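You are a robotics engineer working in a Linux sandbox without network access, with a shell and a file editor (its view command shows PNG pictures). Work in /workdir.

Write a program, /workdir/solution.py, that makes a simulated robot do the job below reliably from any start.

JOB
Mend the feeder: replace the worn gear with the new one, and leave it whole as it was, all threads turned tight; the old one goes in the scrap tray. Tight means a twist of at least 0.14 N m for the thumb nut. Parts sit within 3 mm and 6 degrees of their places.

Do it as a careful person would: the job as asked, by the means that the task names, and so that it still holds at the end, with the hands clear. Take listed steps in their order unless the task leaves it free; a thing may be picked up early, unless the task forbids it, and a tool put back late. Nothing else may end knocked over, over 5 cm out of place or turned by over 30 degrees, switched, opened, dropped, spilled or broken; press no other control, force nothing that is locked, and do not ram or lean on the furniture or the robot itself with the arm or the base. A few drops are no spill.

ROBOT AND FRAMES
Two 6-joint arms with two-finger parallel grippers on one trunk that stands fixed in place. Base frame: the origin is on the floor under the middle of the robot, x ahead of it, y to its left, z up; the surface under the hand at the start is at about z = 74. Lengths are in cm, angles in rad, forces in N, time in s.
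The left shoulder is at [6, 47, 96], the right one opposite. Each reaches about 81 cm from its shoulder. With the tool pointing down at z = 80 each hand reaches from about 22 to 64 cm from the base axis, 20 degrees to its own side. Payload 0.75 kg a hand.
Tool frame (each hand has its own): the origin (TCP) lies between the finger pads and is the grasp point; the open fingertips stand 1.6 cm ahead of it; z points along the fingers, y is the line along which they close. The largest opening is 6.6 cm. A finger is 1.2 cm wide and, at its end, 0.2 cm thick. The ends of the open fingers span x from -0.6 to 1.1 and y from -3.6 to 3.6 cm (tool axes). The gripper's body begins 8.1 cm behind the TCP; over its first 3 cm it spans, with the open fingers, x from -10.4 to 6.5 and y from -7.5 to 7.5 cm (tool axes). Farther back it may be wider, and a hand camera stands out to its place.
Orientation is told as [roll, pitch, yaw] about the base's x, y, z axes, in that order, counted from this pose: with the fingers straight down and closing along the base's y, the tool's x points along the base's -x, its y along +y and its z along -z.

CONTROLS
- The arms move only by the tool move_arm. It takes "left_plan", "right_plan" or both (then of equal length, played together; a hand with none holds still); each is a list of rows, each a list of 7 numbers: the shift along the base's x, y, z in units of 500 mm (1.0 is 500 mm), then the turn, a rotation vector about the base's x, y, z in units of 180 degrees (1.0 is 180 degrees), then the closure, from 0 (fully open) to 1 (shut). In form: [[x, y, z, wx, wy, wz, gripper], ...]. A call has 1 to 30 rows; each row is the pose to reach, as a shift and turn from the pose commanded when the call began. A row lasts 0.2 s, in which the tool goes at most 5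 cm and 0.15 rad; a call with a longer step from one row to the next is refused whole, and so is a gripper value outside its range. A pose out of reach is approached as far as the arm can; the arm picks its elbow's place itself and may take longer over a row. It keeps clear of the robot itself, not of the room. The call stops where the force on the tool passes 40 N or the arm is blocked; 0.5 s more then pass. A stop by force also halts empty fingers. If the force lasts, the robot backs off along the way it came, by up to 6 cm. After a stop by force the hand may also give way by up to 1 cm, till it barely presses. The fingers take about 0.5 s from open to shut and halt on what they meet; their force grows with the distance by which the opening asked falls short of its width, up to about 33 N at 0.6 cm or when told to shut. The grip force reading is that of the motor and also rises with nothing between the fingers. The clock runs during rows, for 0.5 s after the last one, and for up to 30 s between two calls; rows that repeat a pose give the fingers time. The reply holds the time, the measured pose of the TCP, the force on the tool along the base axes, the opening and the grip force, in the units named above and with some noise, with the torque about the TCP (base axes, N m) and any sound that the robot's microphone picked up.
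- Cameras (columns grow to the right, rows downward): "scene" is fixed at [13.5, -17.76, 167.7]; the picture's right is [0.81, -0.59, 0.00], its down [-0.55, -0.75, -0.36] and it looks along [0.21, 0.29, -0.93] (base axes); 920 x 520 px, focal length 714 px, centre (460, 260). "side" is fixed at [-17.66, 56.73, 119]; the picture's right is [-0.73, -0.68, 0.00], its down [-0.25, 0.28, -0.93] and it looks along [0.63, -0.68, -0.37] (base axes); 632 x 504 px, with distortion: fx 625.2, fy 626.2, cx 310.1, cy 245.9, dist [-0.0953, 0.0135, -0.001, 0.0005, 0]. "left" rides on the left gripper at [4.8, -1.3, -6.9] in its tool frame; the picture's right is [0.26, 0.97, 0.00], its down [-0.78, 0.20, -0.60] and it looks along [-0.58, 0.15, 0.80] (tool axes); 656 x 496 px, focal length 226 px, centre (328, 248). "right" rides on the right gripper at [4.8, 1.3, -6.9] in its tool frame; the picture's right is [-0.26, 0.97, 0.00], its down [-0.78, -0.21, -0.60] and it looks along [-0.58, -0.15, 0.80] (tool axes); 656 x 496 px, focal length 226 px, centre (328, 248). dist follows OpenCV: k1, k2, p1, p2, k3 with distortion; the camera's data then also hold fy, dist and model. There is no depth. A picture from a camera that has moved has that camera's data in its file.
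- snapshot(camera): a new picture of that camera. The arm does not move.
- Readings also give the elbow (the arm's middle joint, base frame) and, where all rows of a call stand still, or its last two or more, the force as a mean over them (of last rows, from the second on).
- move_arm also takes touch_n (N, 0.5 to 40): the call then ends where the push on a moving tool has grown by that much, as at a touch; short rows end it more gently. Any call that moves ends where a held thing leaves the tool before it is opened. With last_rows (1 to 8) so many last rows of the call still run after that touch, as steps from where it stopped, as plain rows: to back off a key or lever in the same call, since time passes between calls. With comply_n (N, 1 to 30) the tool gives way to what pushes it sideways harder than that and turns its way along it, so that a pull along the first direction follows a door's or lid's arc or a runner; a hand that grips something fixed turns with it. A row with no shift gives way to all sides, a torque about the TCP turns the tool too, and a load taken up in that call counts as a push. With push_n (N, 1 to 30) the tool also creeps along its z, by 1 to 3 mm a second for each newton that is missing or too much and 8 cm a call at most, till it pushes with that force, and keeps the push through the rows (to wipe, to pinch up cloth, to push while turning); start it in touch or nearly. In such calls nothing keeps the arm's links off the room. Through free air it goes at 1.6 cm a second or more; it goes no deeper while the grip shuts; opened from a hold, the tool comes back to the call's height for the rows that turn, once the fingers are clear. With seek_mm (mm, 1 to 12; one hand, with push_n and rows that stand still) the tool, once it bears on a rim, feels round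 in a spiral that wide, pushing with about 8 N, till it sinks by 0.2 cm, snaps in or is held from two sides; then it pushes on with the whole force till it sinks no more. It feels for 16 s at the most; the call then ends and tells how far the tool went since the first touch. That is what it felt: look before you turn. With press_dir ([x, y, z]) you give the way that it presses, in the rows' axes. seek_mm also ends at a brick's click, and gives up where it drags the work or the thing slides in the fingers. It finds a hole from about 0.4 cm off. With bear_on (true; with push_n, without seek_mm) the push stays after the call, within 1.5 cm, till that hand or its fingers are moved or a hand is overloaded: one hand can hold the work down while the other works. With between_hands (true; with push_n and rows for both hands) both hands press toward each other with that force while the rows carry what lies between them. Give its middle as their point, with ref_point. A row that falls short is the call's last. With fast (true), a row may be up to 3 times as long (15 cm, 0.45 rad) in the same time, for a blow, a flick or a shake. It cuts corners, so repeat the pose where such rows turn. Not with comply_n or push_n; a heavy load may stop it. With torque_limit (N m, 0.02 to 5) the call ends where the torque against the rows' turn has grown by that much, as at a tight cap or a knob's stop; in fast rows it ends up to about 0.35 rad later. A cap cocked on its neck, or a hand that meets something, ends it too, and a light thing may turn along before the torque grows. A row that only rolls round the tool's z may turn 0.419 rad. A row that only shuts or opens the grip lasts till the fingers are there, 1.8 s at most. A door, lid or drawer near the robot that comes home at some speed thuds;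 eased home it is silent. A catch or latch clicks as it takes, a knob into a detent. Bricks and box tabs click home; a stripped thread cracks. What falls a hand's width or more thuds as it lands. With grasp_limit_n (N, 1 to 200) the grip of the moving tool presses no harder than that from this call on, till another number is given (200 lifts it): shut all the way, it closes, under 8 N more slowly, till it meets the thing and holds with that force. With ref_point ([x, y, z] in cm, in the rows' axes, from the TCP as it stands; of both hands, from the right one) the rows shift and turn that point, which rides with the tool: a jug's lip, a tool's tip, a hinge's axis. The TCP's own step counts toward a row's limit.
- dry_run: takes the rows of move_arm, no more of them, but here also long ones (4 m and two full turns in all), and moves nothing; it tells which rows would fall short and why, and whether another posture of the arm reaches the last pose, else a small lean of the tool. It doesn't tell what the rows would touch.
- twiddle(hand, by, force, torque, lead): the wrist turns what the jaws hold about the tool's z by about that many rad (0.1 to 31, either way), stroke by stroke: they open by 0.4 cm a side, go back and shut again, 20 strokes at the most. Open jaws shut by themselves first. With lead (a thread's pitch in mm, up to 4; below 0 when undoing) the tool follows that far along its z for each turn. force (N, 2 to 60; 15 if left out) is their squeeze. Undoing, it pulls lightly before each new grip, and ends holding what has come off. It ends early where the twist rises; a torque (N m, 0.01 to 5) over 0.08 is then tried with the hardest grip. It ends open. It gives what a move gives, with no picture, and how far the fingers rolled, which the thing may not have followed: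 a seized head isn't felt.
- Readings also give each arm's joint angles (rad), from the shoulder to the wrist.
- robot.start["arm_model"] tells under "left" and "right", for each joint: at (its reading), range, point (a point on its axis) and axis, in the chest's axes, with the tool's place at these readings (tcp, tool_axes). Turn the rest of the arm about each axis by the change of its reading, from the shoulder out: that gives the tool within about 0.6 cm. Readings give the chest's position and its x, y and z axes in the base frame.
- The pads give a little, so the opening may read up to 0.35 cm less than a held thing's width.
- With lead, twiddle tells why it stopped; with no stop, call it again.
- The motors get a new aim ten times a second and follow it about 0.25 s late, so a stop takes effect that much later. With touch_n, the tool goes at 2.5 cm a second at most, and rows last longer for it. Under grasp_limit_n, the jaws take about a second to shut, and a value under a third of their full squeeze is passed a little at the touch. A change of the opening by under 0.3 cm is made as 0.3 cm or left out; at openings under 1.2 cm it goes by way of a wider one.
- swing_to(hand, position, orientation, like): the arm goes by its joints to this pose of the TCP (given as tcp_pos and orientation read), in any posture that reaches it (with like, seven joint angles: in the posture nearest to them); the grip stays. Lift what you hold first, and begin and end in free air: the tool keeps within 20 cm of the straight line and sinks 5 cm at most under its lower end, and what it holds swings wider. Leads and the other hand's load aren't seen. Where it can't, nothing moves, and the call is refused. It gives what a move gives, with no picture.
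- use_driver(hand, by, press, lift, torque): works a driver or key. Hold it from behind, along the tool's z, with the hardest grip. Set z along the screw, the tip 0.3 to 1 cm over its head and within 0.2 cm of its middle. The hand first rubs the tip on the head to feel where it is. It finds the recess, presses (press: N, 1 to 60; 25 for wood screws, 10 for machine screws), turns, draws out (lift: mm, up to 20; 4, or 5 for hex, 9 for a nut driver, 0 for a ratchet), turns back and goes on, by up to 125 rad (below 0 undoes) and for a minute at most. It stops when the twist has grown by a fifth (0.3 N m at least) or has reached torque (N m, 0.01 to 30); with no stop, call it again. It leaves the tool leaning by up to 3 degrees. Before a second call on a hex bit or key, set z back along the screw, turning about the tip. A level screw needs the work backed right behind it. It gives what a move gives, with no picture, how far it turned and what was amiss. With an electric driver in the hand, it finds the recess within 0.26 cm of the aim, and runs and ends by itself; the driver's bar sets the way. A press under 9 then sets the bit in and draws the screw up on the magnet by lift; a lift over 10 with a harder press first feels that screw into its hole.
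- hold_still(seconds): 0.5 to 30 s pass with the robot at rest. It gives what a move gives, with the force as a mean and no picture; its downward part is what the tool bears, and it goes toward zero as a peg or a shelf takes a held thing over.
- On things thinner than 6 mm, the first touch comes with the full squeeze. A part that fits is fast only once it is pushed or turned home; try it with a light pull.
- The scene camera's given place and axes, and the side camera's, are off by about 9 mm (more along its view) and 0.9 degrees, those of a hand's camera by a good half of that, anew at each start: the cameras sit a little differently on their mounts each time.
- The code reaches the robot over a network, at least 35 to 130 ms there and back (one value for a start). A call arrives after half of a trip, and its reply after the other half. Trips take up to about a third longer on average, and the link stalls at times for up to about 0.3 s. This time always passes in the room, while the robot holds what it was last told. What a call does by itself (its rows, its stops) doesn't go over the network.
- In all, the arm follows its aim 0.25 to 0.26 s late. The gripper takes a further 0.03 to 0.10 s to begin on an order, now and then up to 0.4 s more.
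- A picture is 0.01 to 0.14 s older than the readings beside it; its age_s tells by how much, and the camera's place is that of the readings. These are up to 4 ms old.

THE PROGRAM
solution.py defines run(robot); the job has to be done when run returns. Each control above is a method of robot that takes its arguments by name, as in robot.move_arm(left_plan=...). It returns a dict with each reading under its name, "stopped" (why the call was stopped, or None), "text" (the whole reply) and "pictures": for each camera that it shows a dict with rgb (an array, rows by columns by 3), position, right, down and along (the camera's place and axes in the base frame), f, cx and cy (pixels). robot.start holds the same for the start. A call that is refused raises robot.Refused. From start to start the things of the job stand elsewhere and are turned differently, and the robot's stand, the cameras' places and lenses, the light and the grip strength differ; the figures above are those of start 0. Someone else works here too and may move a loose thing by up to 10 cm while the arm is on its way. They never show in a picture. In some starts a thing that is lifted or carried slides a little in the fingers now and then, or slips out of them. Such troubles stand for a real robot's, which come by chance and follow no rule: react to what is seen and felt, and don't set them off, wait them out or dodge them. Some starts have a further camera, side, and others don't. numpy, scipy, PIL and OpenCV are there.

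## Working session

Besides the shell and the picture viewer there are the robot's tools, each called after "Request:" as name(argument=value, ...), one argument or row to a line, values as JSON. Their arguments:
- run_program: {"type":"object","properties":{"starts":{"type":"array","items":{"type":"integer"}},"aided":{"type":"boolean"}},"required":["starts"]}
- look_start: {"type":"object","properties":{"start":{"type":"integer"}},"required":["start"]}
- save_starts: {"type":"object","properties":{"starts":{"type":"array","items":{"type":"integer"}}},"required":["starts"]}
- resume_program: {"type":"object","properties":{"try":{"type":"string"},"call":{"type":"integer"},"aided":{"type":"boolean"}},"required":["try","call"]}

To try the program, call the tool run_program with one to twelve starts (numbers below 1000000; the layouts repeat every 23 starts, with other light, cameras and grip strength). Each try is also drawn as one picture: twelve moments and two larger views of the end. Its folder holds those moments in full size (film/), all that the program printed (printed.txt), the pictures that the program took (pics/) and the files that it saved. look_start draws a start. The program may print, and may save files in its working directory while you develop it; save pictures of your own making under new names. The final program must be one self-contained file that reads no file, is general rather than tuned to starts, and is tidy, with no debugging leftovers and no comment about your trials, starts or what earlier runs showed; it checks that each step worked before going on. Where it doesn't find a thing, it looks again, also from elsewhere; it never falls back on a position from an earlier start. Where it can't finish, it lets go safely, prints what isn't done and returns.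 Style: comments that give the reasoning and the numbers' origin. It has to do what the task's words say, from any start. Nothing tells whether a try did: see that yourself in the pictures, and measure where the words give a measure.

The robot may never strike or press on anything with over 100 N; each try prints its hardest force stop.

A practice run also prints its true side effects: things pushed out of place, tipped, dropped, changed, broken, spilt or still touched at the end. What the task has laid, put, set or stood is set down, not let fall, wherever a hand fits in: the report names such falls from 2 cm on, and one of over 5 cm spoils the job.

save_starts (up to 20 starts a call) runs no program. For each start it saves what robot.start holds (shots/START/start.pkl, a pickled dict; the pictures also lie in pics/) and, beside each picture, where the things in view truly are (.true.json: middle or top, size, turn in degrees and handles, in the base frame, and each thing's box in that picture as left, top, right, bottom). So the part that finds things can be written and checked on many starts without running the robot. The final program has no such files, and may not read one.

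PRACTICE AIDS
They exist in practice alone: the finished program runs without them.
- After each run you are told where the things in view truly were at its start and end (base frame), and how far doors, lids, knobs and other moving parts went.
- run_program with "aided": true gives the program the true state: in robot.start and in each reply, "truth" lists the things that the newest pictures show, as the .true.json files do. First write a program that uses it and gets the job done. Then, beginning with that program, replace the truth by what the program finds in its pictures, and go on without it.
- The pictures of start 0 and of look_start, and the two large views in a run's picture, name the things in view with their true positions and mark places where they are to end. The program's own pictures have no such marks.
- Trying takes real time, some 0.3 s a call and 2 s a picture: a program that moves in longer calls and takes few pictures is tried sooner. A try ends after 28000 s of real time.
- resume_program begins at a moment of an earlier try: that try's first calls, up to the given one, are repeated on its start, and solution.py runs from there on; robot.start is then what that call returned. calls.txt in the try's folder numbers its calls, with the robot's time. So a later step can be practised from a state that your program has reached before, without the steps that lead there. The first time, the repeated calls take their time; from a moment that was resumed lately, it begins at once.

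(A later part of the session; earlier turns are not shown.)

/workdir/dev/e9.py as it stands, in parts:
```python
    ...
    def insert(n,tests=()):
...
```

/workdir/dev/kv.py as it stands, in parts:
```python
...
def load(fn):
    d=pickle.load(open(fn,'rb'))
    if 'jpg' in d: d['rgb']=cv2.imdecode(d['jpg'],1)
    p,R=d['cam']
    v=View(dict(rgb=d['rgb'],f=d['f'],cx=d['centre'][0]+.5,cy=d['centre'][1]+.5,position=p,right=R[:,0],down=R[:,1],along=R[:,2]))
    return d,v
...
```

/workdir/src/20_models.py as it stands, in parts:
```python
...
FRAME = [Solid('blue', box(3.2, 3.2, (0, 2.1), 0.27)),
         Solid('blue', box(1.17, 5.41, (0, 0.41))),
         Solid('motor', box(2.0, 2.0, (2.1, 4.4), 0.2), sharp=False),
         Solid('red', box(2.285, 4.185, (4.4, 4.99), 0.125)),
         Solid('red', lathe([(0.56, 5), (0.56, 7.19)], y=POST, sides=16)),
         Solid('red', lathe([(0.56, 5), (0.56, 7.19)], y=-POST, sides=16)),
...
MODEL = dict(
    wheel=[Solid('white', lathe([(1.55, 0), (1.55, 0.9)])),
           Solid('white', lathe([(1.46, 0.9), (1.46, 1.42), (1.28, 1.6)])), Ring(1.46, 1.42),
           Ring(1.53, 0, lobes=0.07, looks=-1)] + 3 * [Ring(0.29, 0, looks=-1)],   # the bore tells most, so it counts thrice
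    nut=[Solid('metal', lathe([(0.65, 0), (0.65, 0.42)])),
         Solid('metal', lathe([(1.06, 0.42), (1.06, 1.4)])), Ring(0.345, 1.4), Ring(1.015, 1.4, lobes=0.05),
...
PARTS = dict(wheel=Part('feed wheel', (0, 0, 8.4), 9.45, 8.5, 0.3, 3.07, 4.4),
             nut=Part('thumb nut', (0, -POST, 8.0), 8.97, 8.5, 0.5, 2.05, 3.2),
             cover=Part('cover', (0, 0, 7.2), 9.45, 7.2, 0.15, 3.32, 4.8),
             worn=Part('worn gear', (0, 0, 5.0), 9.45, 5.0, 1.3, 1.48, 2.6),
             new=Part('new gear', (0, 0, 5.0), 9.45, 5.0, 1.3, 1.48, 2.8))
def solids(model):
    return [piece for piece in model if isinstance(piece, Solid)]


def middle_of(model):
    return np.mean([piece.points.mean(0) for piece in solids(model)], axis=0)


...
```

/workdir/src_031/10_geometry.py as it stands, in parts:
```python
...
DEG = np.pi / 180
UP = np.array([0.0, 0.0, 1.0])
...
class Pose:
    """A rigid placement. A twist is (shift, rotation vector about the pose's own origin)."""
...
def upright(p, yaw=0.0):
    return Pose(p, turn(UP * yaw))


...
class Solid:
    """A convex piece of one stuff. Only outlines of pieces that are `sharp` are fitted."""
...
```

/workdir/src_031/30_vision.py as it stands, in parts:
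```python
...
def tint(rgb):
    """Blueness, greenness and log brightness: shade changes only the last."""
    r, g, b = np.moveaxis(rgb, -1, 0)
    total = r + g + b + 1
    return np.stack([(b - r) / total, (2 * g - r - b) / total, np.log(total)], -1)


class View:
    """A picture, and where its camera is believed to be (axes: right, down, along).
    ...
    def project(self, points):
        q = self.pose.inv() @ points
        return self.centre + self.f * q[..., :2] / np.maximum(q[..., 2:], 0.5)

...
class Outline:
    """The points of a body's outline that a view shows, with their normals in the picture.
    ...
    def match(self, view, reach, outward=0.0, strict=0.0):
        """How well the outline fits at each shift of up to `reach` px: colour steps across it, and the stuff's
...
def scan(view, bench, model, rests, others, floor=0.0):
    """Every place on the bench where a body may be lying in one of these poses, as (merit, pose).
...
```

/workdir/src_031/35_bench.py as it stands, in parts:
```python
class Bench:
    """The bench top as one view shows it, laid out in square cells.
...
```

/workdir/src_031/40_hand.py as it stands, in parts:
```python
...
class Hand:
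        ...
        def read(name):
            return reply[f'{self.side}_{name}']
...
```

```bash
cd /workdir; cat dev/ed.py; ls dev; ls runs | tail -30; ls runs/031_start1088 | head -30; grep -h -A1 '^held' runs/031_start1088/log.txt | head -20
```

```text
def sub(path, old, new, count=1):
    path = '/workdir/src/' + dict(D='00_dbg.py', G='10_geometry.py', M='20_models.py', V='30_vision.py', B='35_bench.py', H='40_hand.py', J='50_job.py').get(path, path)
    s = open(path).read()
    assert s.count(old) >= 1, (path, old)
    assert count != 1 or s.count(old) == 1, ('many', path, old)
    open(path, 'w').write(s.replace(old, new))
def between(path, a, b, new):
    path = '/workdir/src/' + dict(D='00_dbg.py', G='10_geometry.py', M='20_models.py', V='30_vision.py', B='35_bench.py', H='40_hand.py', J='50_job.py').get(path, path)
    s = open(path).read()
    assert s.count(a) == 1, a
    i = s.index(a); j = s.index(b, i + 1) if b else len(s)
    open(path, 'w').write(s[:i] + new + s[j:])
ba.py
brief.py
build.sh
c1.py
c2.py
c3.py
c4.py
c5.py
c6.py
c7.py
c8.py
d1.py
dims.py
e1.py
e10.py
e11.py
e2.py
e3.py
e4.py
e5.py
e6.py
e7.py
e8.py
e9.py
ed.py
g1.py
g2.py
g3.py
g4.py
g5.py
kv.py
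model0.py
mont.py
n1.py
n2.py
n3.py
n4.py
n5.py
n6.py
p.sh
plot.py
s1.py
s2.py
s3.py
s4.py
s5.py
src_old
story.py
sum.sh
t1.py
t10.py
t11.py
t12.py
t13.py
t14.py
t15.py
t16.py
t2.py
t3.py
t4.py
t5.py
t6.py
t7.py
t8.py
t9.py
vis0.py
x_drop.py
x_fault.py
x_tip.py
xlib.py
028_start1063
028_start1064
028_start1065
028_start1066
029_start1067
029_start1068
029_start1069
029_start1070
029_start1071
029_start1072
029_start1073
029_start1074
030_start1067
030_start1068
030_start1073
030_start1075
030_start1076
030_start1077
031_start1078
031_start1079
031_start1080
031_start1081
031_start1082
031_start1083
031_start1084
031_start1085
031_start1086
031_start1087
031_start1088
031_start1089
calls.txt
film
film.png
k001_scene.pkl
k002_calib.pkl
k003_calib.pkl
k004_wheel_a.pkl
k005_wheel_b.pkl
k006_wheel_lay.pkl
k007_wheel_left.pkl
k008_nut_a.pkl
k009_nut_b.pkl
k010_nut_lay.pkl
k011_nut_left.pkl
k012_cover_a.pkl
k013_cover_b.pkl
k014_cover_lay.pkl
k015_cover_left.pkl
k016_worn_a.pkl
k017_worn_b.pkl
k018_tray.pkl
k019_worn_left.pkl
k020_calib.pkl
k021_calib.pkl
k022_new_a.pkl
k023_new_b.pkl
k024_new_lay.pkl
k025_new_left.pkl
k026_new_a.pkl
k027_new_b.pkl
held wheel 0.77 92 [-0.02 -0.01 -0.03  0.09  1.75 -0.06] | 0.77 92 [-0.02 -0.01 -0.03  0.08  1.73 -0.06]
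      TRUE wheel [-10.9  -3.    3. ] est-true [ 0.13 -0.12 -0.19] yaw -90.00 tilt 1 est tilt 2.40
--
held nut 0.94 61 [ 0.03 -0.01 -0.    0.01  0.59  0.03] | 0.94 61 [ 0.03 -0.01 -0.    0.01  0.59  0.03]
      TRUE nut [-12.     3.1    2.91] est-true [-0.   -0.08  0.11] yaw 87.00 tilt 2 est tilt 0.90
--
held cover 0.99 218 [ 0.01 -0.    0.03 -0.17  0.72  0.16] | 0.99 218 [ 0.01 -0.    0.03 -0.17  0.72  0.16]
      TRUE cover [-17.   -8.9   2.9] est-true [ 0.18 -0.07 -0.05] yaw -91.00 tilt 1 est tilt 1.35
--
held worn 0.94 34 [-0.11 -0.01 -0.02 -0.07 -0.26 -0.03] | 0.95 35 [-0.11 -0.02 -0.01 -0.05 -0.23 -0.02]
      TRUE worn [ -4.4  -14.3    5.71] est-true [ 0.17 -0.02  0.07] yaw -90.00 tilt 1 est tilt 0.46
--
held new 0.92 78 [ 0.04 -0.01  0.09  0.21  0.89 -0.03] | 0.91 77 [ 0.06 -0.    0.08  0.03  1.13 -0.04]
      TRUE new [-15.8    7.2    2.61] est-true [-0.15 -0.21  0.02] yaw -58.00 tilt 1 est tilt 0.46
--
held new 0.88 65 [-0.1  -0.03  0.21 -0.4  -4.42 -0.04] | 0.93 74 [ 0.19 -0.02 -0.    0.06  0.79 -0.  ]
      TRUE new [ 0.1   0.   11.81] est-true [-0.06 -0.27 -0.23] yaw -58.00 tilt 1 est tilt 4.65
--
held new 0.85 62 [-0.   -0.01  0.03  0.11  0.26 -0.05] | 0.88 71 [ 0.28  0.   -0.19  0.55  4.82  0.01]
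      TRUE new [-0.1   0.3  10.21] est-true [ 0.02 -0.28 -0.23] yaw -58.00 tilt 2 est tilt 2.82
```

```bash
cd /workdir; cat dev/kv.py; ls shots | wc -l; ls shots/0 shots/0/pics 2>/dev/null | head -20
```

```text
"""kv.py out cols scale crop files... : montage of k*.pkl; env OV=1 overlays the model"""
import sys, os, pickle, glob, numpy as np, cv2
OFFLINE=True
exec(''.join(open(f).read() for f in sorted(glob.glob('/workdir/src/[0-3]*.py'))))
def load(fn):
    d=pickle.load(open(fn,'rb'))
    if 'jpg' in d: d['rgb']=cv2.imdecode(d['jpg'],1)
    p,R=d['cam']
    v=View(dict(rgb=d['rgb'],f=d['f'],cx=d['centre'][0]+.5,cy=d['centre'][1]+.5,position=p,right=R[:,0],down=R[:,1],along=R[:,2]))
    return d,v
def bodies_of(d):
    bodies=[]
    if 'tool' in d: bodies.append((fingers(d['width']),Pose(*d['tool'])))
    if d.get('held'): bodies.append((MODEL[d['held']],Pose(*d['tool'])@Pose(*d['grip'])))
    if 'F' in d:
        F=Pose(*d['F']); bodies.append((FRAME,F))
        for n in d.get('on',[]): bodies.append((MODEL[n],F@Pose(PARTS[n].seat)))
    for n,p in d.get('loose',{}).items(): bodies.append((MODEL[n],Pose(*p)))
    return bodies
if __name__=='__main__':
    out,cols,scale,crop=sys.argv[1],int(sys.argv[2]),float(sys.argv[3]),sys.argv[4]
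    ims=[]
    for fn in sys.argv[5:]:
        d,v=load(fn)
        im=d['rgb'].copy()
        x0,y0,x1,y1=(0,0,im.shape[1],im.shape[0]) if crop=='-' else map(int,crop.split(','))
        im=cv2.resize(im[y0:y1,x0:x1],None,fx=scale,fy=scale,interpolation=cv2.INTER_CUBIC if scale>=1 else cv2.INTER_AREA)
        if os.environ.get('OV'):
            bodies=bodies_of(d)
            for i,(m,p) in enumerate(bodies):
                m=[Solid(s.stuff,s.points,s.sharp or s.stuff=='steel') if isinstance(s,Solid) else s for s in m]
                try: o=Outline(v,m,p,bodies[:i]+bodies[i+1:])
                except Exception as e: continue
                for u in o.pixels:
                    cv2.circle(im,tuple(np.round(((u+.5)-[x0,y0])*scale-.5).astype(int).tolist()),0 if scale<3 else 1,(0,255,0),-1)
        cv2.putText(im,fn.split('/')[-2].split('_')[-1][5:]+' '+os.path.basename(fn)[:-4],(4,14),0,0.45,(255,255,0),1)
        ims.append(im)
    h,w=max(i.shape[0] for i in ims),max(i.shape[1] for i in ims)
    ims=[np.pad(i,((0,h-i.shape[0]),(0,w-i.shape[1]),(0,0))) for i in ims]
    while len(ims)%cols: ims.append(ims[0]*0)
    cv2.imwrite(out,np.vstack([np.hstack(ims[i:i+cols]) for i in range(0,len(ims),cols)])[...,::-1])
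23
shots/0:
pics
start.pkl

shots/0/pics:
000_left.json
000_left.png
000_left.true.json
000_right.json
000_right.png
000_right.true.json
000_scene.json
000_scene.png
000_scene.true.json
000_side.json
000_side.png
000_side.true.json
```

```bash
cd /workdir; cat > dev/h1.py <<'E'
import sys, re, glob, pickle, numpy as np
from scipy.spatial.transform import Rotation
np.set_printoptions(precision=2, suppress=True)
num=lambda s: np.array(re.findall(r'-?\d+\.?\d*', s), float)
H=dict(wheel=.8, nut=.69, cover=.4, worn=.99, new=.99)
n=0
for run in sorted(glob.glob('runs/02[4-9]_*')+glob.glob('runs/03*')):
    try: L=open(run+'/log.txt').read().split('\n')
    except: continue
    for i,l in enumerate(L):
        if l.startswith('held') and 'TRUE' in L[i+1] and L[i+2].startswith('PIC'):
            name=l.split()[1]; a,b=[num(x) for x in l.split(name)[1].split('|')]
            n+=1
            if np.linalg.norm(a[2:5]-b[2:5])<0.1: continue
            try: d=pickle.load(open(f'{run}/{L[i+2].split()[1]}.pkl','rb'))
            except: continue
            R=d['tool'][1]; e=num(L[i+1].split('est-true')[1].split('yaw')[0])
            up=np.array([0,0,-H[name]])
            pa,pb=[R@(x[2:5]+np.cross(np.radians(x[5:8]),up)) for x in (a,b)]
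            took_b=b[0]>a[0]+0.1
            ea,eb=(e+pa-pb,e) if took_b else (e,e+pb-pa)
            print(run[5:],L[i+2].split()[1],f'{a[0]:.2f} {b[0]:.2f} d {b[0]-a[0]:+.2f} n {a[1]:.0f} {b[1]:.0f}',ea,eb,'A' if np.linalg.norm(ea)<np.linalg.norm(eb) else 'B', a[6], b[6])
print(n)
E
python3 dev/h1.py
```

```text
024_start1018 k017_worn_lay 0.88 0.91 d +0.03 n 28 30 [ 0.05 -0.24 -0.16] [ 0.02 -0.12 -0.01] B -0.85 -0.32
024_start1018 k050_wheel_i 0.73 0.79 d +0.06 n 46 50 [-0.04 -0.03 -0.14] [-0.06  0.05 -0.05] B -0.18 0.2
024_start1018 k052_wheel_down 0.67 0.72 d +0.05 n 41 46 [ 0.01 -0.02 -0.05] [ 0.05 -0.1  -0.14] A 0.05 0.08
024_start1019 k037_cover_i 0.95 0.99 d +0.04 n 145 154 [-0.01 -0.12 -0.01] [-0.   -0.01  0.04] B 1.23 0.52
024_start1025 k006_wheel_lay 0.28 0.43 d +0.15 n 16 27 [ 0.01 -0.11  2.21] [0.07 0.23 2.65] A 0.16 -0.11
024_start1025 k018_worn_lay 0.90 0.86 d -0.04 n 35 31 [ 0.04  0.01 -0.1 ] [ 0.03 -0.15 -0.33] A -0.45 -1.12
024_start1025 k030_new_down 0.80 0.94 d +0.14 n 52 62 [-0.01 -0.03 -0.07] [-0.02  0.03 -0.01] B -1.05 0.63
024_start1025 k049_wheel_i 0.52 0.57 d +0.05 n 35 36 [-0.1  -0.2  -0.25] [-0.05 -0.23 -0.34] A 0.02 -0.24
024_start1025 k051_wheel_down 0.61 0.68 d +0.07 n 41 46 [-0.03 -0.18 -0.28] [-0.05 -0.01 -0.01] B -0.44 -0.24
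024_start1026 k044_wheel_i 0.73 0.79 d +0.06 n 46 52 [-0.02 -0.05 -0.1 ] [-0.03  0.02 -0.02] B -0.26 -0.49
024_start1026 k046_wheel_down 0.70 0.60 d -0.10 n 45 42 [ 0.02 -0.    0.  ] [ 0.14 -0.08 -0.18] A -0.35 -0.87
024_start1028 k006_wheel_lay 0.74 0.67 d -0.07 n 46 42 [ 0.06  0.03 -0.12] [ 0.04 -0.06 -0.21] A -0.01 0.38
024_start1029 k010_nut_lay 0.69 0.81 d +0.12 n 44 51 [ 0.02  0.3  -0.14] [ 0.05  0.13 -0.31] A -0.53 0.92
024_start1029 k046_wheel_down 0.75 0.50 d -0.25 n 49 36 [0.01 0.04 0.06] [ 0.1  -0.07 -0.11] A 0.3 -0.24
024_start1030 k018_worn_lay 0.89 0.85 d -0.04 n 31 29 [-0.18  0.12 -0.15] [-0.18  0.02 -0.26] A -0.33 -0.47
024_start1030 k051_wheel_down 0.81 0.56 d -0.25 n 46 36 [-0.03  0.   -0.01] [ 0.06 -0.19 -0.22] A -0.11 -0.07
024_start1031 k043_wheel_i 0.65 0.65 d +0.00 n 44 43 [-0.01 -0.12 -0.18] [-0.05  0.03 -0.  ] B 0.09 -0.39
024_start1032 k018_worn_lay 0.85 0.78 d -0.07 n 33 28 [-0.1   0.13 -0.28] [-0.08 -0.01 -0.48] A -0.82 -1.55
024_start1032 k055_wheel_down 0.78 0.47 d -0.31 n 57 38 [-0.01  0.06  0.09] [ 0.11 -0.06 -0.11] A -0.08 -0.82
024_start1033 k006_wheel_lay 0.70 0.62 d -0.08 n 43 42 [-0.09  0.09 -0.02] [ 0.02  0.03 -0.19] A -0.02 -0.91
024_start1034 k043_wheel_i 0.68 0.73 d +0.05 n 43 46 [ 0.   -0.07 -0.15] [-0.04  0.11  0.02] B 0.13 -0.32
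024_start1034 k046_wheel_down 0.77 0.68 d -0.09 n 50 45 [-0.01  0.05  0.04] [ 0.03 -0.13 -0.14] A 0.11 0.24
025_start1036 k006_wheel_lay 0.64 0.64 d +0.00 n 39 41 [-0.08  0.06 -0.1 ] [-0.06 -0.05 -0.22] A 0.02 0.08
025_start1037 k006_wheel_lay 0.65 0.59 d -0.06 n 48 48 [ 0.15 -0.03 -0.03] [ 0.24 -0.06 -0.13] A 0.31 -1.01
025_start1037 k045_wheel_down 0.62 0.59 d -0.03 n 45 47 [ 0.04  0.01 -0.01] [ 0.14 -0.12 -0.22] A 0.06 -0.93
025_start1038 k048_wheel_down 0.77 0.61 d -0.16 n 46 42 [-0.06  0.03 -0.02] [ 0.01 -0.05 -0.14] A 0.12 -0.21
025_start1039 k027_new_lay 0.85 0.91 d +0.06 n 61 64 [-0.09 -0.02  0.21] [-0.05 -0.11  0.04] B -1.95 1.53
025_start1040 k022_new_i 0.87 0.78 d -0.09 n 62 51 [ 0.1   0.02 -0.02] [ 0.12 -0.17 -0.23] A 2.3 -0.92
025_start1040 k043_wheel_i 0.66 0.66 d +0.00 n 38 39 [ 0.1   0.02 -0.13] [ 0.09  0.11 -0.03] B -0.37 -0.08
025_start1042 k062_wheel_down 0.77 0.72 d -0.05 n 51 50 [-0.02  0.01  0.02] [ 0.   -0.31 -0.34] A -0.08 -1.04
025_start1043 k018_tray 0.94 0.74 d -0.20 n 31 26 [ 0.29 -0.07 -0.04] [0.34 0.03 0.27] A -0.66 0.57
025_start1043 k030_new_down 0.60 0.59 d -0.01 n 33 30 [ 0.05 -0.13 -0.1 ] [ 0.04 -0.2  -0.13] A 1.23 -0.82
025_start1044 k018_worn_lay 0.89 0.92 d +0.03 n 31 33 [ 0.09 -0.03 -0.29] [ 0.08  0.05 -0.19] B -0.8 -0.34
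025_start1044 k066_nut_i 0.49 0.95 d +0.46 n 30 62 [ 0.02  0.34 -0.56] [ 0.04 -0.09 -0.09] B 0.7 0.05
025_start1044 k077_wheel_down 0.67 0.59 d -0.08 n 44 40 [ 0.03 -0.08 -0.04] [ 0.11 -0.24 -0.23] A -0.23 -0.07
025_start1046 k028_cover_i 0.91 0.98 d +0.07 n 165 179 [ 0.01 -0.1  -0.04] [-0.    0.04  0.03] B 0.69 0.05
026_start1047 k018_wheel_lay 0.72 0.67 d -0.05 n 47 44 [0.19 0.18 0.05] [ 0.19  0.17 -0.07] B 0.03 -0.31
026_start1047 k022_nut_lay 0.88 0.99 d +0.11 n 59 66 [-0.02  0.1  -0.07] [-0.02  0.03 -0.15] A -0.81 0.38
026_start1047 k042_nut_lay 0.94 0.92 d -0.02 n 61 61 [0.16 0.2  0.1 ] [-0.06  0.3   0.05] A -0.1 -0.13
026_start1047 k055_worn_lay 0.89 0.72 d -0.17 n 33 26 [ 0.12 -0.07 -0.17] [ 0.16 -0.27 -0.41] A -0.62 -1.38
026_start1048 k010_wheel_lay 0.85 0.94 d +0.09 n 46 50 [ 0.1  -0.02 -0.09] [ 0.36 -0.08 -0.27] A -0.8 0.48
027_start1049 k006_wheel_lay 0.65 0.55 d -0.10 n 45 42 [ 0.09  0.11 -0.02] [ 0.14 -0.03 -0.21] A -0.11 0.13
027_start1050 k025_new_down 0.86 0.75 d -0.11 n 60 49 [-0.02  0.01  0.06] [-0.02 -0.08 -0.05] A 2.03 -0.1
027_start1050 k037_nut_lay 0.46 0.41 d -0.05 n 57 51 [0.23 0.04 0.21] [ 0.39 -0.15  0.13] A -0.38 0.11
027_start1050 k063_nut_lay 0.74 0.85 d +0.11 n 32 39 [-0.19  0.25  0.06] [-0.07  0.06 -0.08] B 0.54 -0.43
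027_start1050 k079_wheel_down 0.75 0.54 d -0.21 n 55 44 [-0.02  0.05  0.09] [ 0.13 -0.14 -0.22] A -0.34 -1.35
027_start1053 k054_cover_lay 0.58 0.98 d +0.40 n 124 216 [-0.05 -0.18 -0.22] [-0.03  0.01 -0.05] B -7.1 -11.35
027_start1053 k084_wheel_down 0.78 0.58 d -0.20 n 52 38 [-0.03  0.06  0.07] [ 0.01 -0.1  -0.1 ] A -0.18 0.44
028_start1055 k018_worn_lay 0.89 0.71 d -0.18 n 32 24 [ 0.18 -0.42 -0.15] [ 0.21 -0.64 -0.44] A -0.57 -1.35
028_start1056 k018_tray 0.86 0.85 d -0.01 n 36 34 [ 0.14  0.02 -0.12] [ 0.15 -0.03  0.2 ] A -0.13 0.03
028_start1057 k017_worn_lay 0.89 0.72 d -0.17 n 33 26 [-0.01 -0.12 -0.11] [ 0.01 -0.29 -0.35] A -0.83 -1.37
028_start1057 k029_new_down 0.82 0.39 d -0.43 n 33 21 [ 0.05 -0.15 -0.28] [ 0.04  0.55 -0.66] A 0.18 0.14
028_start1062 k035_cover_i 0.59 0.98 d +0.39 n 104 167 [ 0.05 -0.04  0.4 ] [ 0.04 -0.05  0.07] B -4.87 0.53
028_start1063 k022_new_i 0.91 0.93 d +0.02 n 62 65 [ 0.02 -0.04 -0.12] [0.01 0.07 0.05] B -0.16 -0.93
028_start1063 k036_nut_down 0.96 1.00 d +0.04 n 54 55 [-0.09 -0.06 -0.07] [-0.11  0.01  0.03] B 0.46 -0.76
028_start1064 k018_worn_lay 0.84 0.50 d -0.34 n 21 12 [-0.06  0.23 -0.26] [-0.04  0.1  -0.42] A -0.37 -1.14
028_start1064 k025_worn_lay 0.88 0.94 d +0.06 n 30 29 [-0.4  -0.4  -0.39] [-0.42 -0.57 -0.62] A -0.44 -1.17
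028_start1064 k034_new_i 0.85 0.95 d +0.10 n 52 52 [0.12 0.02 0.15] [ 0.16 -0.05 -0.01] B -1.42 1.55
029_start1069 k033_nut_lay 0.32 0.98 d +0.66 n 19 64 [-0.5   0.06 -0.18] [-0.    0.03 -0.01] B -0.44 -0.91
029_start1070 k064_wheel_lay 0.63 0.84 d +0.21 n 76 104 [-0.02  0.13 -0.6 ] [ 0.01 -0.05  0.  ] B 1.7 -0.71
029_start1071 k029_worn_lay 0.65 0.96 d +0.31 n 32 53 [ 0.12 -0.46  0.52] [ 0.13 -0.47  0.24] B 0.15 0.91
029_start1074 k006_wheel_lay 0.79 0.60 d -0.19 n 95 76 [ 0.2  -0.06 -0.04] [ 0.15 -0.17 -0.19] A 1.27 -1.14
029_start1074 k058_nut_lay 0.76 0.84 d +0.08 n 81 87 [-0.03 -0.18  0.07] [-0.33 -0.13 -0.13] A -0.53 -0.06
030_start1076 k017_worn_lay 0.89 0.97 d +0.08 n 32 36 [ 0.06 -0.19 -0.23] [ 0.04 -0.12 -0.15] B -0.93 -0.65
030_start1076 k048_nut_lay 0.95 0.85 d -0.10 n 39 33 [-0.06 -0.1  -0.1 ] [ 0.05  0.03 -0.04] B 1.38 0.72
030_start1076 k069_wheel_i 0.46 0.81 d +0.35 n 55 92 [ 0.08 -0.31  0.05] [-0.01 -0.   -0.1 ] B -1.78 -0.53
030_start1077 k029_new_lay 0.67 0.50 d -0.17 n 43 31 [ 0.56 -0.13  0.21] [ 0.4  -0.13  0.1 ] B -0.49 0.62
030_start1077 k035_new_down 0.91 0.91 d +0.00 n 58 42 [ 0.04 -0.   -0.05] [ 0.08 -0.15 -0.22] A 1.63 -1.71
030_start1077 k046_cover_lay 0.94 0.49 d -0.45 n 230 116 [ 0.   -0.13  0.15] [-0.02 -0.16 -0.47] A -10.39 -1.34
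031_start1078 k006_wheel_lay 0.83 0.59 d -0.24 n 90 67 [ 0.08 -0.09 -0.17] [ 0.15 -0.13 -0.31] A 1.76 -0.63
031_start1078 k025_tray 0.86 0.76 d -0.10 n 30 22 [-0.06 -0.15 -0.11] [-0.12 -0.22  0.25] A -0.37 0.21
031_start1079 k006_wheel_lay 0.80 0.71 d -0.09 n 80 75 [-0.03  0.12 -0.01] [ 0.    0.07 -0.09] B 0.4 -0.24
031_start1080 k018_worn_lay 0.81 0.71 d -0.10 n 29 24 [-0.24  0.09 -0.18] [-0.21 -0.03 -0.35] A -0.9 -1.54
031_start1082 k010_nut_lay 1.00 0.94 d -0.06 n 51 49 [ 0.25 -0.15 -0.33] [ 0.24 -0.07 -0.19] B 1.67 0.6
031_start1083 k018_tray 0.97 0.92 d -0.05 n 30 23 [-0.06 -0.05 -0.02] [-0.07 -0.06  0.37] A -0.36 0.47
031_start1087 k045_nut_down 0.92 0.86 d -0.06 n 60 56 [-0.04  0.01  0.01] [-0.05  0.1   0.14] A 0.58 -0.84
031_start1088 k028_new_i 0.88 0.93 d +0.05 n 65 74 [-0.06 -0.27 -0.23] [-0.04 -0.07 -0.02] B -4.42 0.79
031_start1088 k029_new_j 0.85 0.88 d +0.03 n 62 71 [ 0.02 -0.28 -0.23] [ 0.04 -0.09 -0.  ] B 0.26 4.82
031_start1088 k030_new_down 0.92 0.98 d +0.06 n 67 79 [-0.02 -0.26 -0.26] [-0.   -0.05 -0.  ] B 0.11 4.94
031_start1088 k031_new_down 0.92 1.00 d +0.08 n 70 81 [-0.04 -0.28 -0.29] [-0.02 -0.11 -0.06] B 0.04 4.28
031_start1088 k032_new_j 0.83 0.91 d +0.08 n 63 75 [-0.09 -0.31 -0.33] [-0.07 -0.11 -0.06] B -0.46 4.35
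031_start1088 k033_new_down 0.91 0.94 d +0.03 n 68 75 [ 0.   -0.25 -0.25] [ 0.01 -0.06 -0.01] B -0.24 4.53
031_start1089 k018_tray 0.97 0.94 d -0.03 n 33 32 [ 0.24 -0.08  0.04] [ 0.23 -0.22 -0.13] A 0.1 -0.19
031_start1089 k024_new_lay 0.75 0.85 d +0.10 n 57 63 [-0.1  -0.22 -0.15] [-0.09 -0.32 -0.37] A -1.46 1.98
1018
```

```bash
cd /workdir; cat > dev/h2.py <<'E'
import sys, glob
sys.argv=['x']; sys.path.insert(0,'dev')
from kv import *
for run in sorted(glob.glob('runs/02[5-9]_*')+glob.glob('runs/03*')):
    fs=sorted(glob.glob(run+'/k*.pkl'))
    if not fs or 'scene' not in fs[-1] or 'DONE' not in open(run+'/log.txt').read(): continue
    d,v=load(fs[-1]); F=Pose(*d['F']); b=Bench(v)
    loose={n:Pose(*p) for n,p in d['loose'].items()}
    fm=FRAME+[Solid(s.stuff,s.points+PARTS[n].seat,s.sharp and n in('cover','wheel')) for n in d['on'] for s in solids(MODEL[n])]
    out=[]
    for n,p in loose.items():
        oth=[(fm,F)]+[(MODEL[m],q) for m,q in loose.items() if m!=n]
        o=Outline(v,MODEL[n],p,oth,fine=False)
        pixel = v.project(p @ middle_of(MODEL[n]) + 0.4 * UP)
        shade = np.median(tint(cv2.getRectSubPix(v.smooth, (9, 9), tuple(pixel)))[..., 2]) - b.colour[2]
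        out.append(f'{n} {o.match(v,4).max():.2f} n{len(o.points)} sh {shade:.2f}')
    o=Outline(v,fm,F,(),fine=False)
    print(run[5:],out,f'feeder {o.match(v,1).max():.2f}')
E
python3 dev/h2.py
```

```text
025_start1036 ['tray 1.00 n60 sh -0.93', 'worn 1.00 n17 sh -0.94'] feeder 0.90
025_start1037 ['tray 1.00 n55 sh -1.20', 'worn 1.00 n18 sh -1.15'] feeder 0.90
025_start1038 ['tray 0.91 n59 sh -0.69', 'worn 1.00 n17 sh -0.97'] feeder 0.90
025_start1039 ['tray 0.95 n53 sh -1.44', 'worn 1.00 n17 sh -1.24'] feeder 0.93
025_start1040 ['tray 0.95 n60 sh -1.19', 'worn 1.00 n18 sh -1.06'] feeder 0.88
025_start1042 ['tray 0.98 n61 sh -1.15', 'worn 1.00 n18 sh -1.17'] feeder 0.87
025_start1043 ['tray 0.96 n45 sh -1.05', 'worn 1.00 n17 sh -0.91'] feeder 0.90
025_start1044 ['tray 0.99 n52 sh -1.19', 'worn 1.00 n15 sh -1.01'] feeder 0.93
025_start1045 ['tray 0.92 n59 sh -1.13', 'worn 1.00 n17 sh -1.14'] feeder 0.94
025_start1046 ['tray 0.87 n47 sh -1.30', 'worn 1.00 n17 sh -1.08'] feeder 0.93
027_start1050 ['tray 0.99 n61 sh -0.97', 'worn 1.00 n16 sh -1.09'] feeder 0.95
027_start1053 ['tray 0.79 n62 sh -0.59', 'worn 1.00 n16 sh -0.98'] feeder 0.94
028_start1055 ['tray 0.93 n53 sh -0.66', 'worn 1.00 n17 sh -1.07'] feeder 0.97
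028_start1056 ['tray 0.89 n60 sh -1.06', 'worn 1.00 n18 sh -0.96'] feeder 0.92
028_start1057 ['tray 0.99 n63 sh -0.59', 'worn 1.00 n16 sh -1.05'] feeder 0.90
028_start1058 ['tray 0.84 n52 sh -1.15', 'worn 1.00 n17 sh -1.34'] feeder 0.90
028_start1059 ['tray 0.93 n55 sh -0.83', 'worn 1.00 n17 sh -0.82'] feeder 0.92
028_start1060 ['tray 0.99 n55 sh -1.13', 'worn 1.00 n17 sh -1.04'] feeder 0.87
028_start1061 ['tray 1.00 n63 sh -0.73', 'worn 1.00 n16 sh -0.88'] feeder 0.88
028_start1062 ['tray 0.92 n52 sh -1.47', 'worn 1.00 n16 sh -1.24'] feeder 0.93
028_start1063 ['tray 0.97 n51 sh -1.22', 'worn 1.00 n17 sh -1.13'] feeder 0.79
028_start1064 ['tray 0.78 n60 sh -1.29', 'worn 1.00 n17 sh -1.29'] feeder 0.95
028_start1065 ['tray 0.96 n61 sh -0.87', 'worn 1.00 n18 sh -0.86'] feeder 0.90
028_start1066 ['tray 1.00 n51 sh -0.94', 'worn 1.00 n17 sh -0.92'] feeder 0.94
029_start1069 ['tray 1.00 n54 sh -1.18', 'worn 1.00 n16 sh -1.10'] feeder 0.93
029_start1070 ['tray 0.98 n60 sh -1.19', 'worn 1.00 n17 sh -1.32'] feeder 0.93
029_start1071 ['tray 0.92 n51 sh -1.09', 'worn 1.00 n19 sh -0.81'] feeder 0.95
029_start1074 ['tray 0.98 n50 sh -0.14', 'worn 1.00 n16 sh -0.55'] feeder 0.88
030_start1068 ['tray 0.98 n52 sh -1.22', 'worn 1.00 n17 sh -1.16'] feeder 0.93
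030_start1075 ['tray 0.98 n50 sh -0.77', 'worn 1.00 n16 sh -1.11'] feeder 0.94
030_start1076 ['tray 0.87 n55 sh -0.69', 'worn 1.00 n19 sh -1.14'] feeder 0.94
030_start1077 ['tray 1.00 n58 sh -1.28', 'worn 1.00 n18 sh -1.01'] feeder 0.91
031_start1078 ['tray 0.88 n55 sh -0.80', 'worn 1.00 n14 sh -1.30'] feeder 0.90
031_start1079 ['tray 0.98 n59 sh -1.21', 'worn 1.00 n17 sh -1.02'] feeder 0.93
031_start1080 ['tray 0.99 n50 sh -0.65', 'worn 1.00 n17 sh -0.94'] feeder 0.92
031_start1081 ['tray 0.90 n61 sh -1.33', 'worn 1.00 n18 sh -1.43'] feeder 0.96
031_start1082 ['tray 0.96 n60 sh -1.02', 'worn 1.00 n18 sh -0.99'] feeder 0.90
031_start1083 ['tray 0.99 n43 sh -1.02', 'worn 1.00 n16 sh -1.00'] feeder 0.90
031_start1084 ['tray 0.98 n51 sh -0.80', 'worn 1.00 n18 sh -1.09'] feeder 0.94
031_start1085 ['tray 0.93 n60 sh -1.30', 'worn 1.00 n18 sh -1.07'] feeder 0.91
031_start1086 ['tray 0.99 n50 sh -1.16', 'worn 1.00 n17 sh -1.09'] feeder 0.91
031_start1087 ['tray 0.97 n46 sh -1.08', 'worn 1.00 n17 sh -1.08'] feeder 0.88
031_start1088 ['tray 0.97 n55 sh -0.96', 'worn 1.00 n17 sh -0.92'] feeder 0.93
031_start1089 ['tray 0.98 n47 sh -1.14', 'worn 1.00 n17 sh -1.10'] feeder 0.91
```

```bash
cd /workdir; python3 - <<'E'
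import pickle,glob,json,numpy as np
for s in range(23):
    t=json.load(open(f'shots/{s}/pics/000_scene.true.json'))
    t=t if isinstance(t,list) else t.get('things',t)
    d={x['name']:x for x in t}
    print(s,[ (n,np.round(d[n].get('centre',d[n].get('middle',[0,0,0]))[:2]).tolist()) for n in ('feed wheel','new gear','scrap tray') if n in d], 'side' if glob.glob(f'shots/{s}/pics/*side.png') else '')
E
```

```text
0 [('feed wheel', [41.0, 5.0]), ('new gear', [29.0, 13.0]), ('scrap tray', [41.0, -11.0])] side
1 [('feed wheel', [51.0, 10.0]), ('new gear', [54.0, 24.0]), ('scrap tray', [40.0, 18.0])] side
2 [('feed wheel', [41.0, 15.0]), ('new gear', [33.0, 25.0]), ('scrap tray', [35.0, 5.0])] side
3 [('feed wheel', [46.0, 15.0]), ('new gear', [38.0, 22.0]), ('scrap tray', [49.0, 2.0])] side
4 [('feed wheel', [41.0, 0.0]), ('new gear', [27.0, 14.0]), ('scrap tray', [41.0, -14.0])] side
5 [('feed wheel', [41.0, 5.0]), ('new gear', [28.0, 16.0]), ('scrap tray', [32.0, 1.0])] side
6 [('feed wheel', [46.0, 10.0]), ('new gear', [31.0, 20.0]), ('scrap tray', [44.0, -5.0])] side
7 [('feed wheel', [46.0, -5.0]), ('new gear', [37.0, 10.0]), ('scrap tray', [42.0, -20.0])] side
8 [('feed wheel', [41.0, 0.0]), ('new gear', [30.0, 12.0]), ('scrap tray', [36.0, -16.0])] side
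9 [('feed wheel', [46.0, 10.0]), ('new gear', [30.0, 16.0]), ('scrap tray', [44.0, -6.0])] side
10 [('feed wheel', [41.0, 0.0]), ('new gear', [33.0, 9.0]), ('scrap tray', [34.0, -18.0])] side
11 [('feed wheel', [46.0, 15.0]), ('new gear', [31.0, 28.0]), ('scrap tray', [44.0, 4.0])] side
12 [('feed wheel', [46.0, 10.0]), ('new gear', [50.0, 26.0]), ('scrap tray', [33.0, 13.0])] side
13 [('feed wheel', [41.0, -5.0]), ('new gear', [29.0, 2.0]), ('scrap tray', [42.0, 8.0])] side
14 [('feed wheel', [36.0, 10.0]), ('new gear', [28.0, 20.0]), ('scrap tray', [37.0, -6.0])] side
15 [('feed wheel', [41.0, 15.0]), ('new gear', [28.0, 27.0]), ('scrap tray', [36.0, -2.0])] side
16 [('feed wheel', [46.0, -5.0]), ('new gear', [41.0, 13.0]), ('scrap tray', [36.0, -5.0])] side
17 [('feed wheel', [41.0, 10.0]), ('new gear', [33.0, 19.0]), ('scrap tray', [46.0, -1.0])] side
18 [('feed wheel', [46.0, 10.0]), ('new gear', [45.0, 24.0]), ('scrap tray', [50.0, -5.0])] side
19 [('feed wheel', [46.0, 10.0]), ('new gear', [35.0, 23.0]), ('scrap tray', [34.0, 8.0])] side
20 [('feed wheel', [46.0, 10.0]), ('new gear', [35.0, 14.0]), ('scrap tray', [52.0, -2.0])] side
21 [('feed wheel', [46.0, 5.0]), ('new gear', [45.0, 17.0]), ('scrap tray', [33.0, -4.0])] side
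22 [('feed wheel', [46.0, 10.0]), ('new gear', [33.0, 16.0]), ('scrap tray', [50.0, -2.0])] side
```

```bash
cd /workdir; cat > dev/h3.py <<'E'
import sys, glob, time, json
starts=list(map(int,sys.argv[1:]))
sys.argv=['x']; sys.path.insert(0,'dev')
from kv import *
model=FRAME+[Solid(s.stuff,s.points+PARTS[n].seat,s.sharp and n in('cover','wheel')) for n in ['worn','cover','nut','wheel'] for s in solids(MODEL[n])]
turns=[upright([0,0,0],a*DEG) for a in range(0,360,15)]
for s in starts:
    st=pickle.load(open(f'shots/{s}/start.pkl','rb'))
    t=json.load(open(f'shots/{s}/pics/000_scene.true.json')); t=t if isinstance(t,list) else t.get('things',t)
    w=[x for x in t if x['name']=='feed wheel'][0]
    sv=View(st['pictures']['scene'])
    try: b=Bench(sv)
    except Exception as e: print(s,e); continue
    for side in ('left','right'):
        v=View(st['pictures'][side]); t0=time.time()
        bb=Bench(v)
        f=sorted(scan(v,bb,model,turns,()),key=lambda e:-e[0])
        print(s,side,w['centre'][:2],[(round(m,2),p.p[:2].round(1).tolist(),round(p.yaw/DEG)) for m,p in f[:3]],f'{time.time()-t0:.0f}s',flush=True)
E
(timeout 560 python3 dev/h3.py 0 1 2 3 > /tmp/h3a.txt 2>&1 &) ; timeout 560 python3 dev/h3.py 4 7 13 16; cat /tmp/h3a.txt
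```

```text
4 left [41.0, 0.0] [(np.float64(0.65), [42.5, 0.6], -1), (np.float64(0.65), [42.5, 0.6], -1), (np.float64(0.33), [42.4, 2.8], -2)] 42s
4 right [41.0, 0.0] [(np.float64(0.56), [41.5, -1.0], -2), (np.float64(0.33), [41.5, -3.1], -1), (np.float64(0.24), [53.4, -20.9], -44)] 28s
7 left [46.0, -5.0] [(np.float64(0.26), [69.9, 31.4], 167), (np.float64(0.24), [71.0, 34.7], 124), (np.float64(0.24), [70.0, 29.8], -61)] 46s
7 right [46.0, -5.0] [(np.float64(0.39), [47.4, -3.3], -178), (np.float64(0.3), [49.5, -5.5], -91), (np.float64(0.3), [49.6, -7.1], 65)] 26s
13 left [41.0, -5.0] [(np.float64(0.25), [37.3, 34.7], -180)] 26s
13 right [41.0, -5.0] [(np.float64(0.52), [39.1, -4.3], -4), (np.float64(0.32), [39.7, -5.0], -16), (np.float64(0.3), [39.1, -2.8], -1)] 25s
16 left [46.0, -5.0] [(np.float64(0.26), [60.5, 31.1], 104), (np.float64(0.25), [43.1, 39.4], 139)] 39s
16 right [46.0, -5.0] [(np.float64(0.27), [47.7, 22.4], -14), (np.float64(0.21), [47.3, 28.3], 168)] 22s
0 left [41.0, 5.0] [(np.float64(0.67), [42.5, 6.3], 2), (np.float64(0.42), [42.5, 5.5], 2), (np.float64(0.34), [44.8, 8.7], 88)] 27s
0 right [41.0, 5.0] [(np.float64(0.68), [39.6, 3.8], 6), (np.float64(0.66), [39.5, 3.9], 7), (np.float64(0.37), [39.7, 1.7], -176)] 28s
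1 left [51.0, 10.0] [(np.float64(0.28), [70.6, 44.9], -81), (np.float64(0.23), [61.7, 22.8], 58), (np.float64(0.22), [66.1, 43.9], -75)] 27s
1 right [51.0, 10.0] [(np.float64(0.25), [62.6, 4.7], 111), (np.float64(0.25), [64.0, -11.8], -73), (np.float64(0.24), [64.1, -7.1], -3)] 36s
2 left [41.0, 15.0] [(np.float64(0.79), [42.0, 16.4], 2), (np.float64(0.36), [39.3, 18.9], -91), (np.float64(0.36), [41.9, 19.2], 2)] 15s
2 right [41.0, 15.0] [(np.float64(0.34), [42.3, 14.9], 2), (np.float64(0.26), [77.5, -5.3], -87), (np.float64(0.25), [77.9, -14.3], -67)] 28s
3 left [46.0, 15.0] [(np.float64(0.25), [75.7, 39.7], 125), (np.float64(0.22), [74.6, 46.9], -84)] 21s
3 right [46.0, 15.0] [(np.float64(0.26), [78.2, -16.8], 24), (np.float64(0.25), [60.4, 2.5], -18), (np.float64(0.2), [60.3, -1.8], -58)] 25s
```

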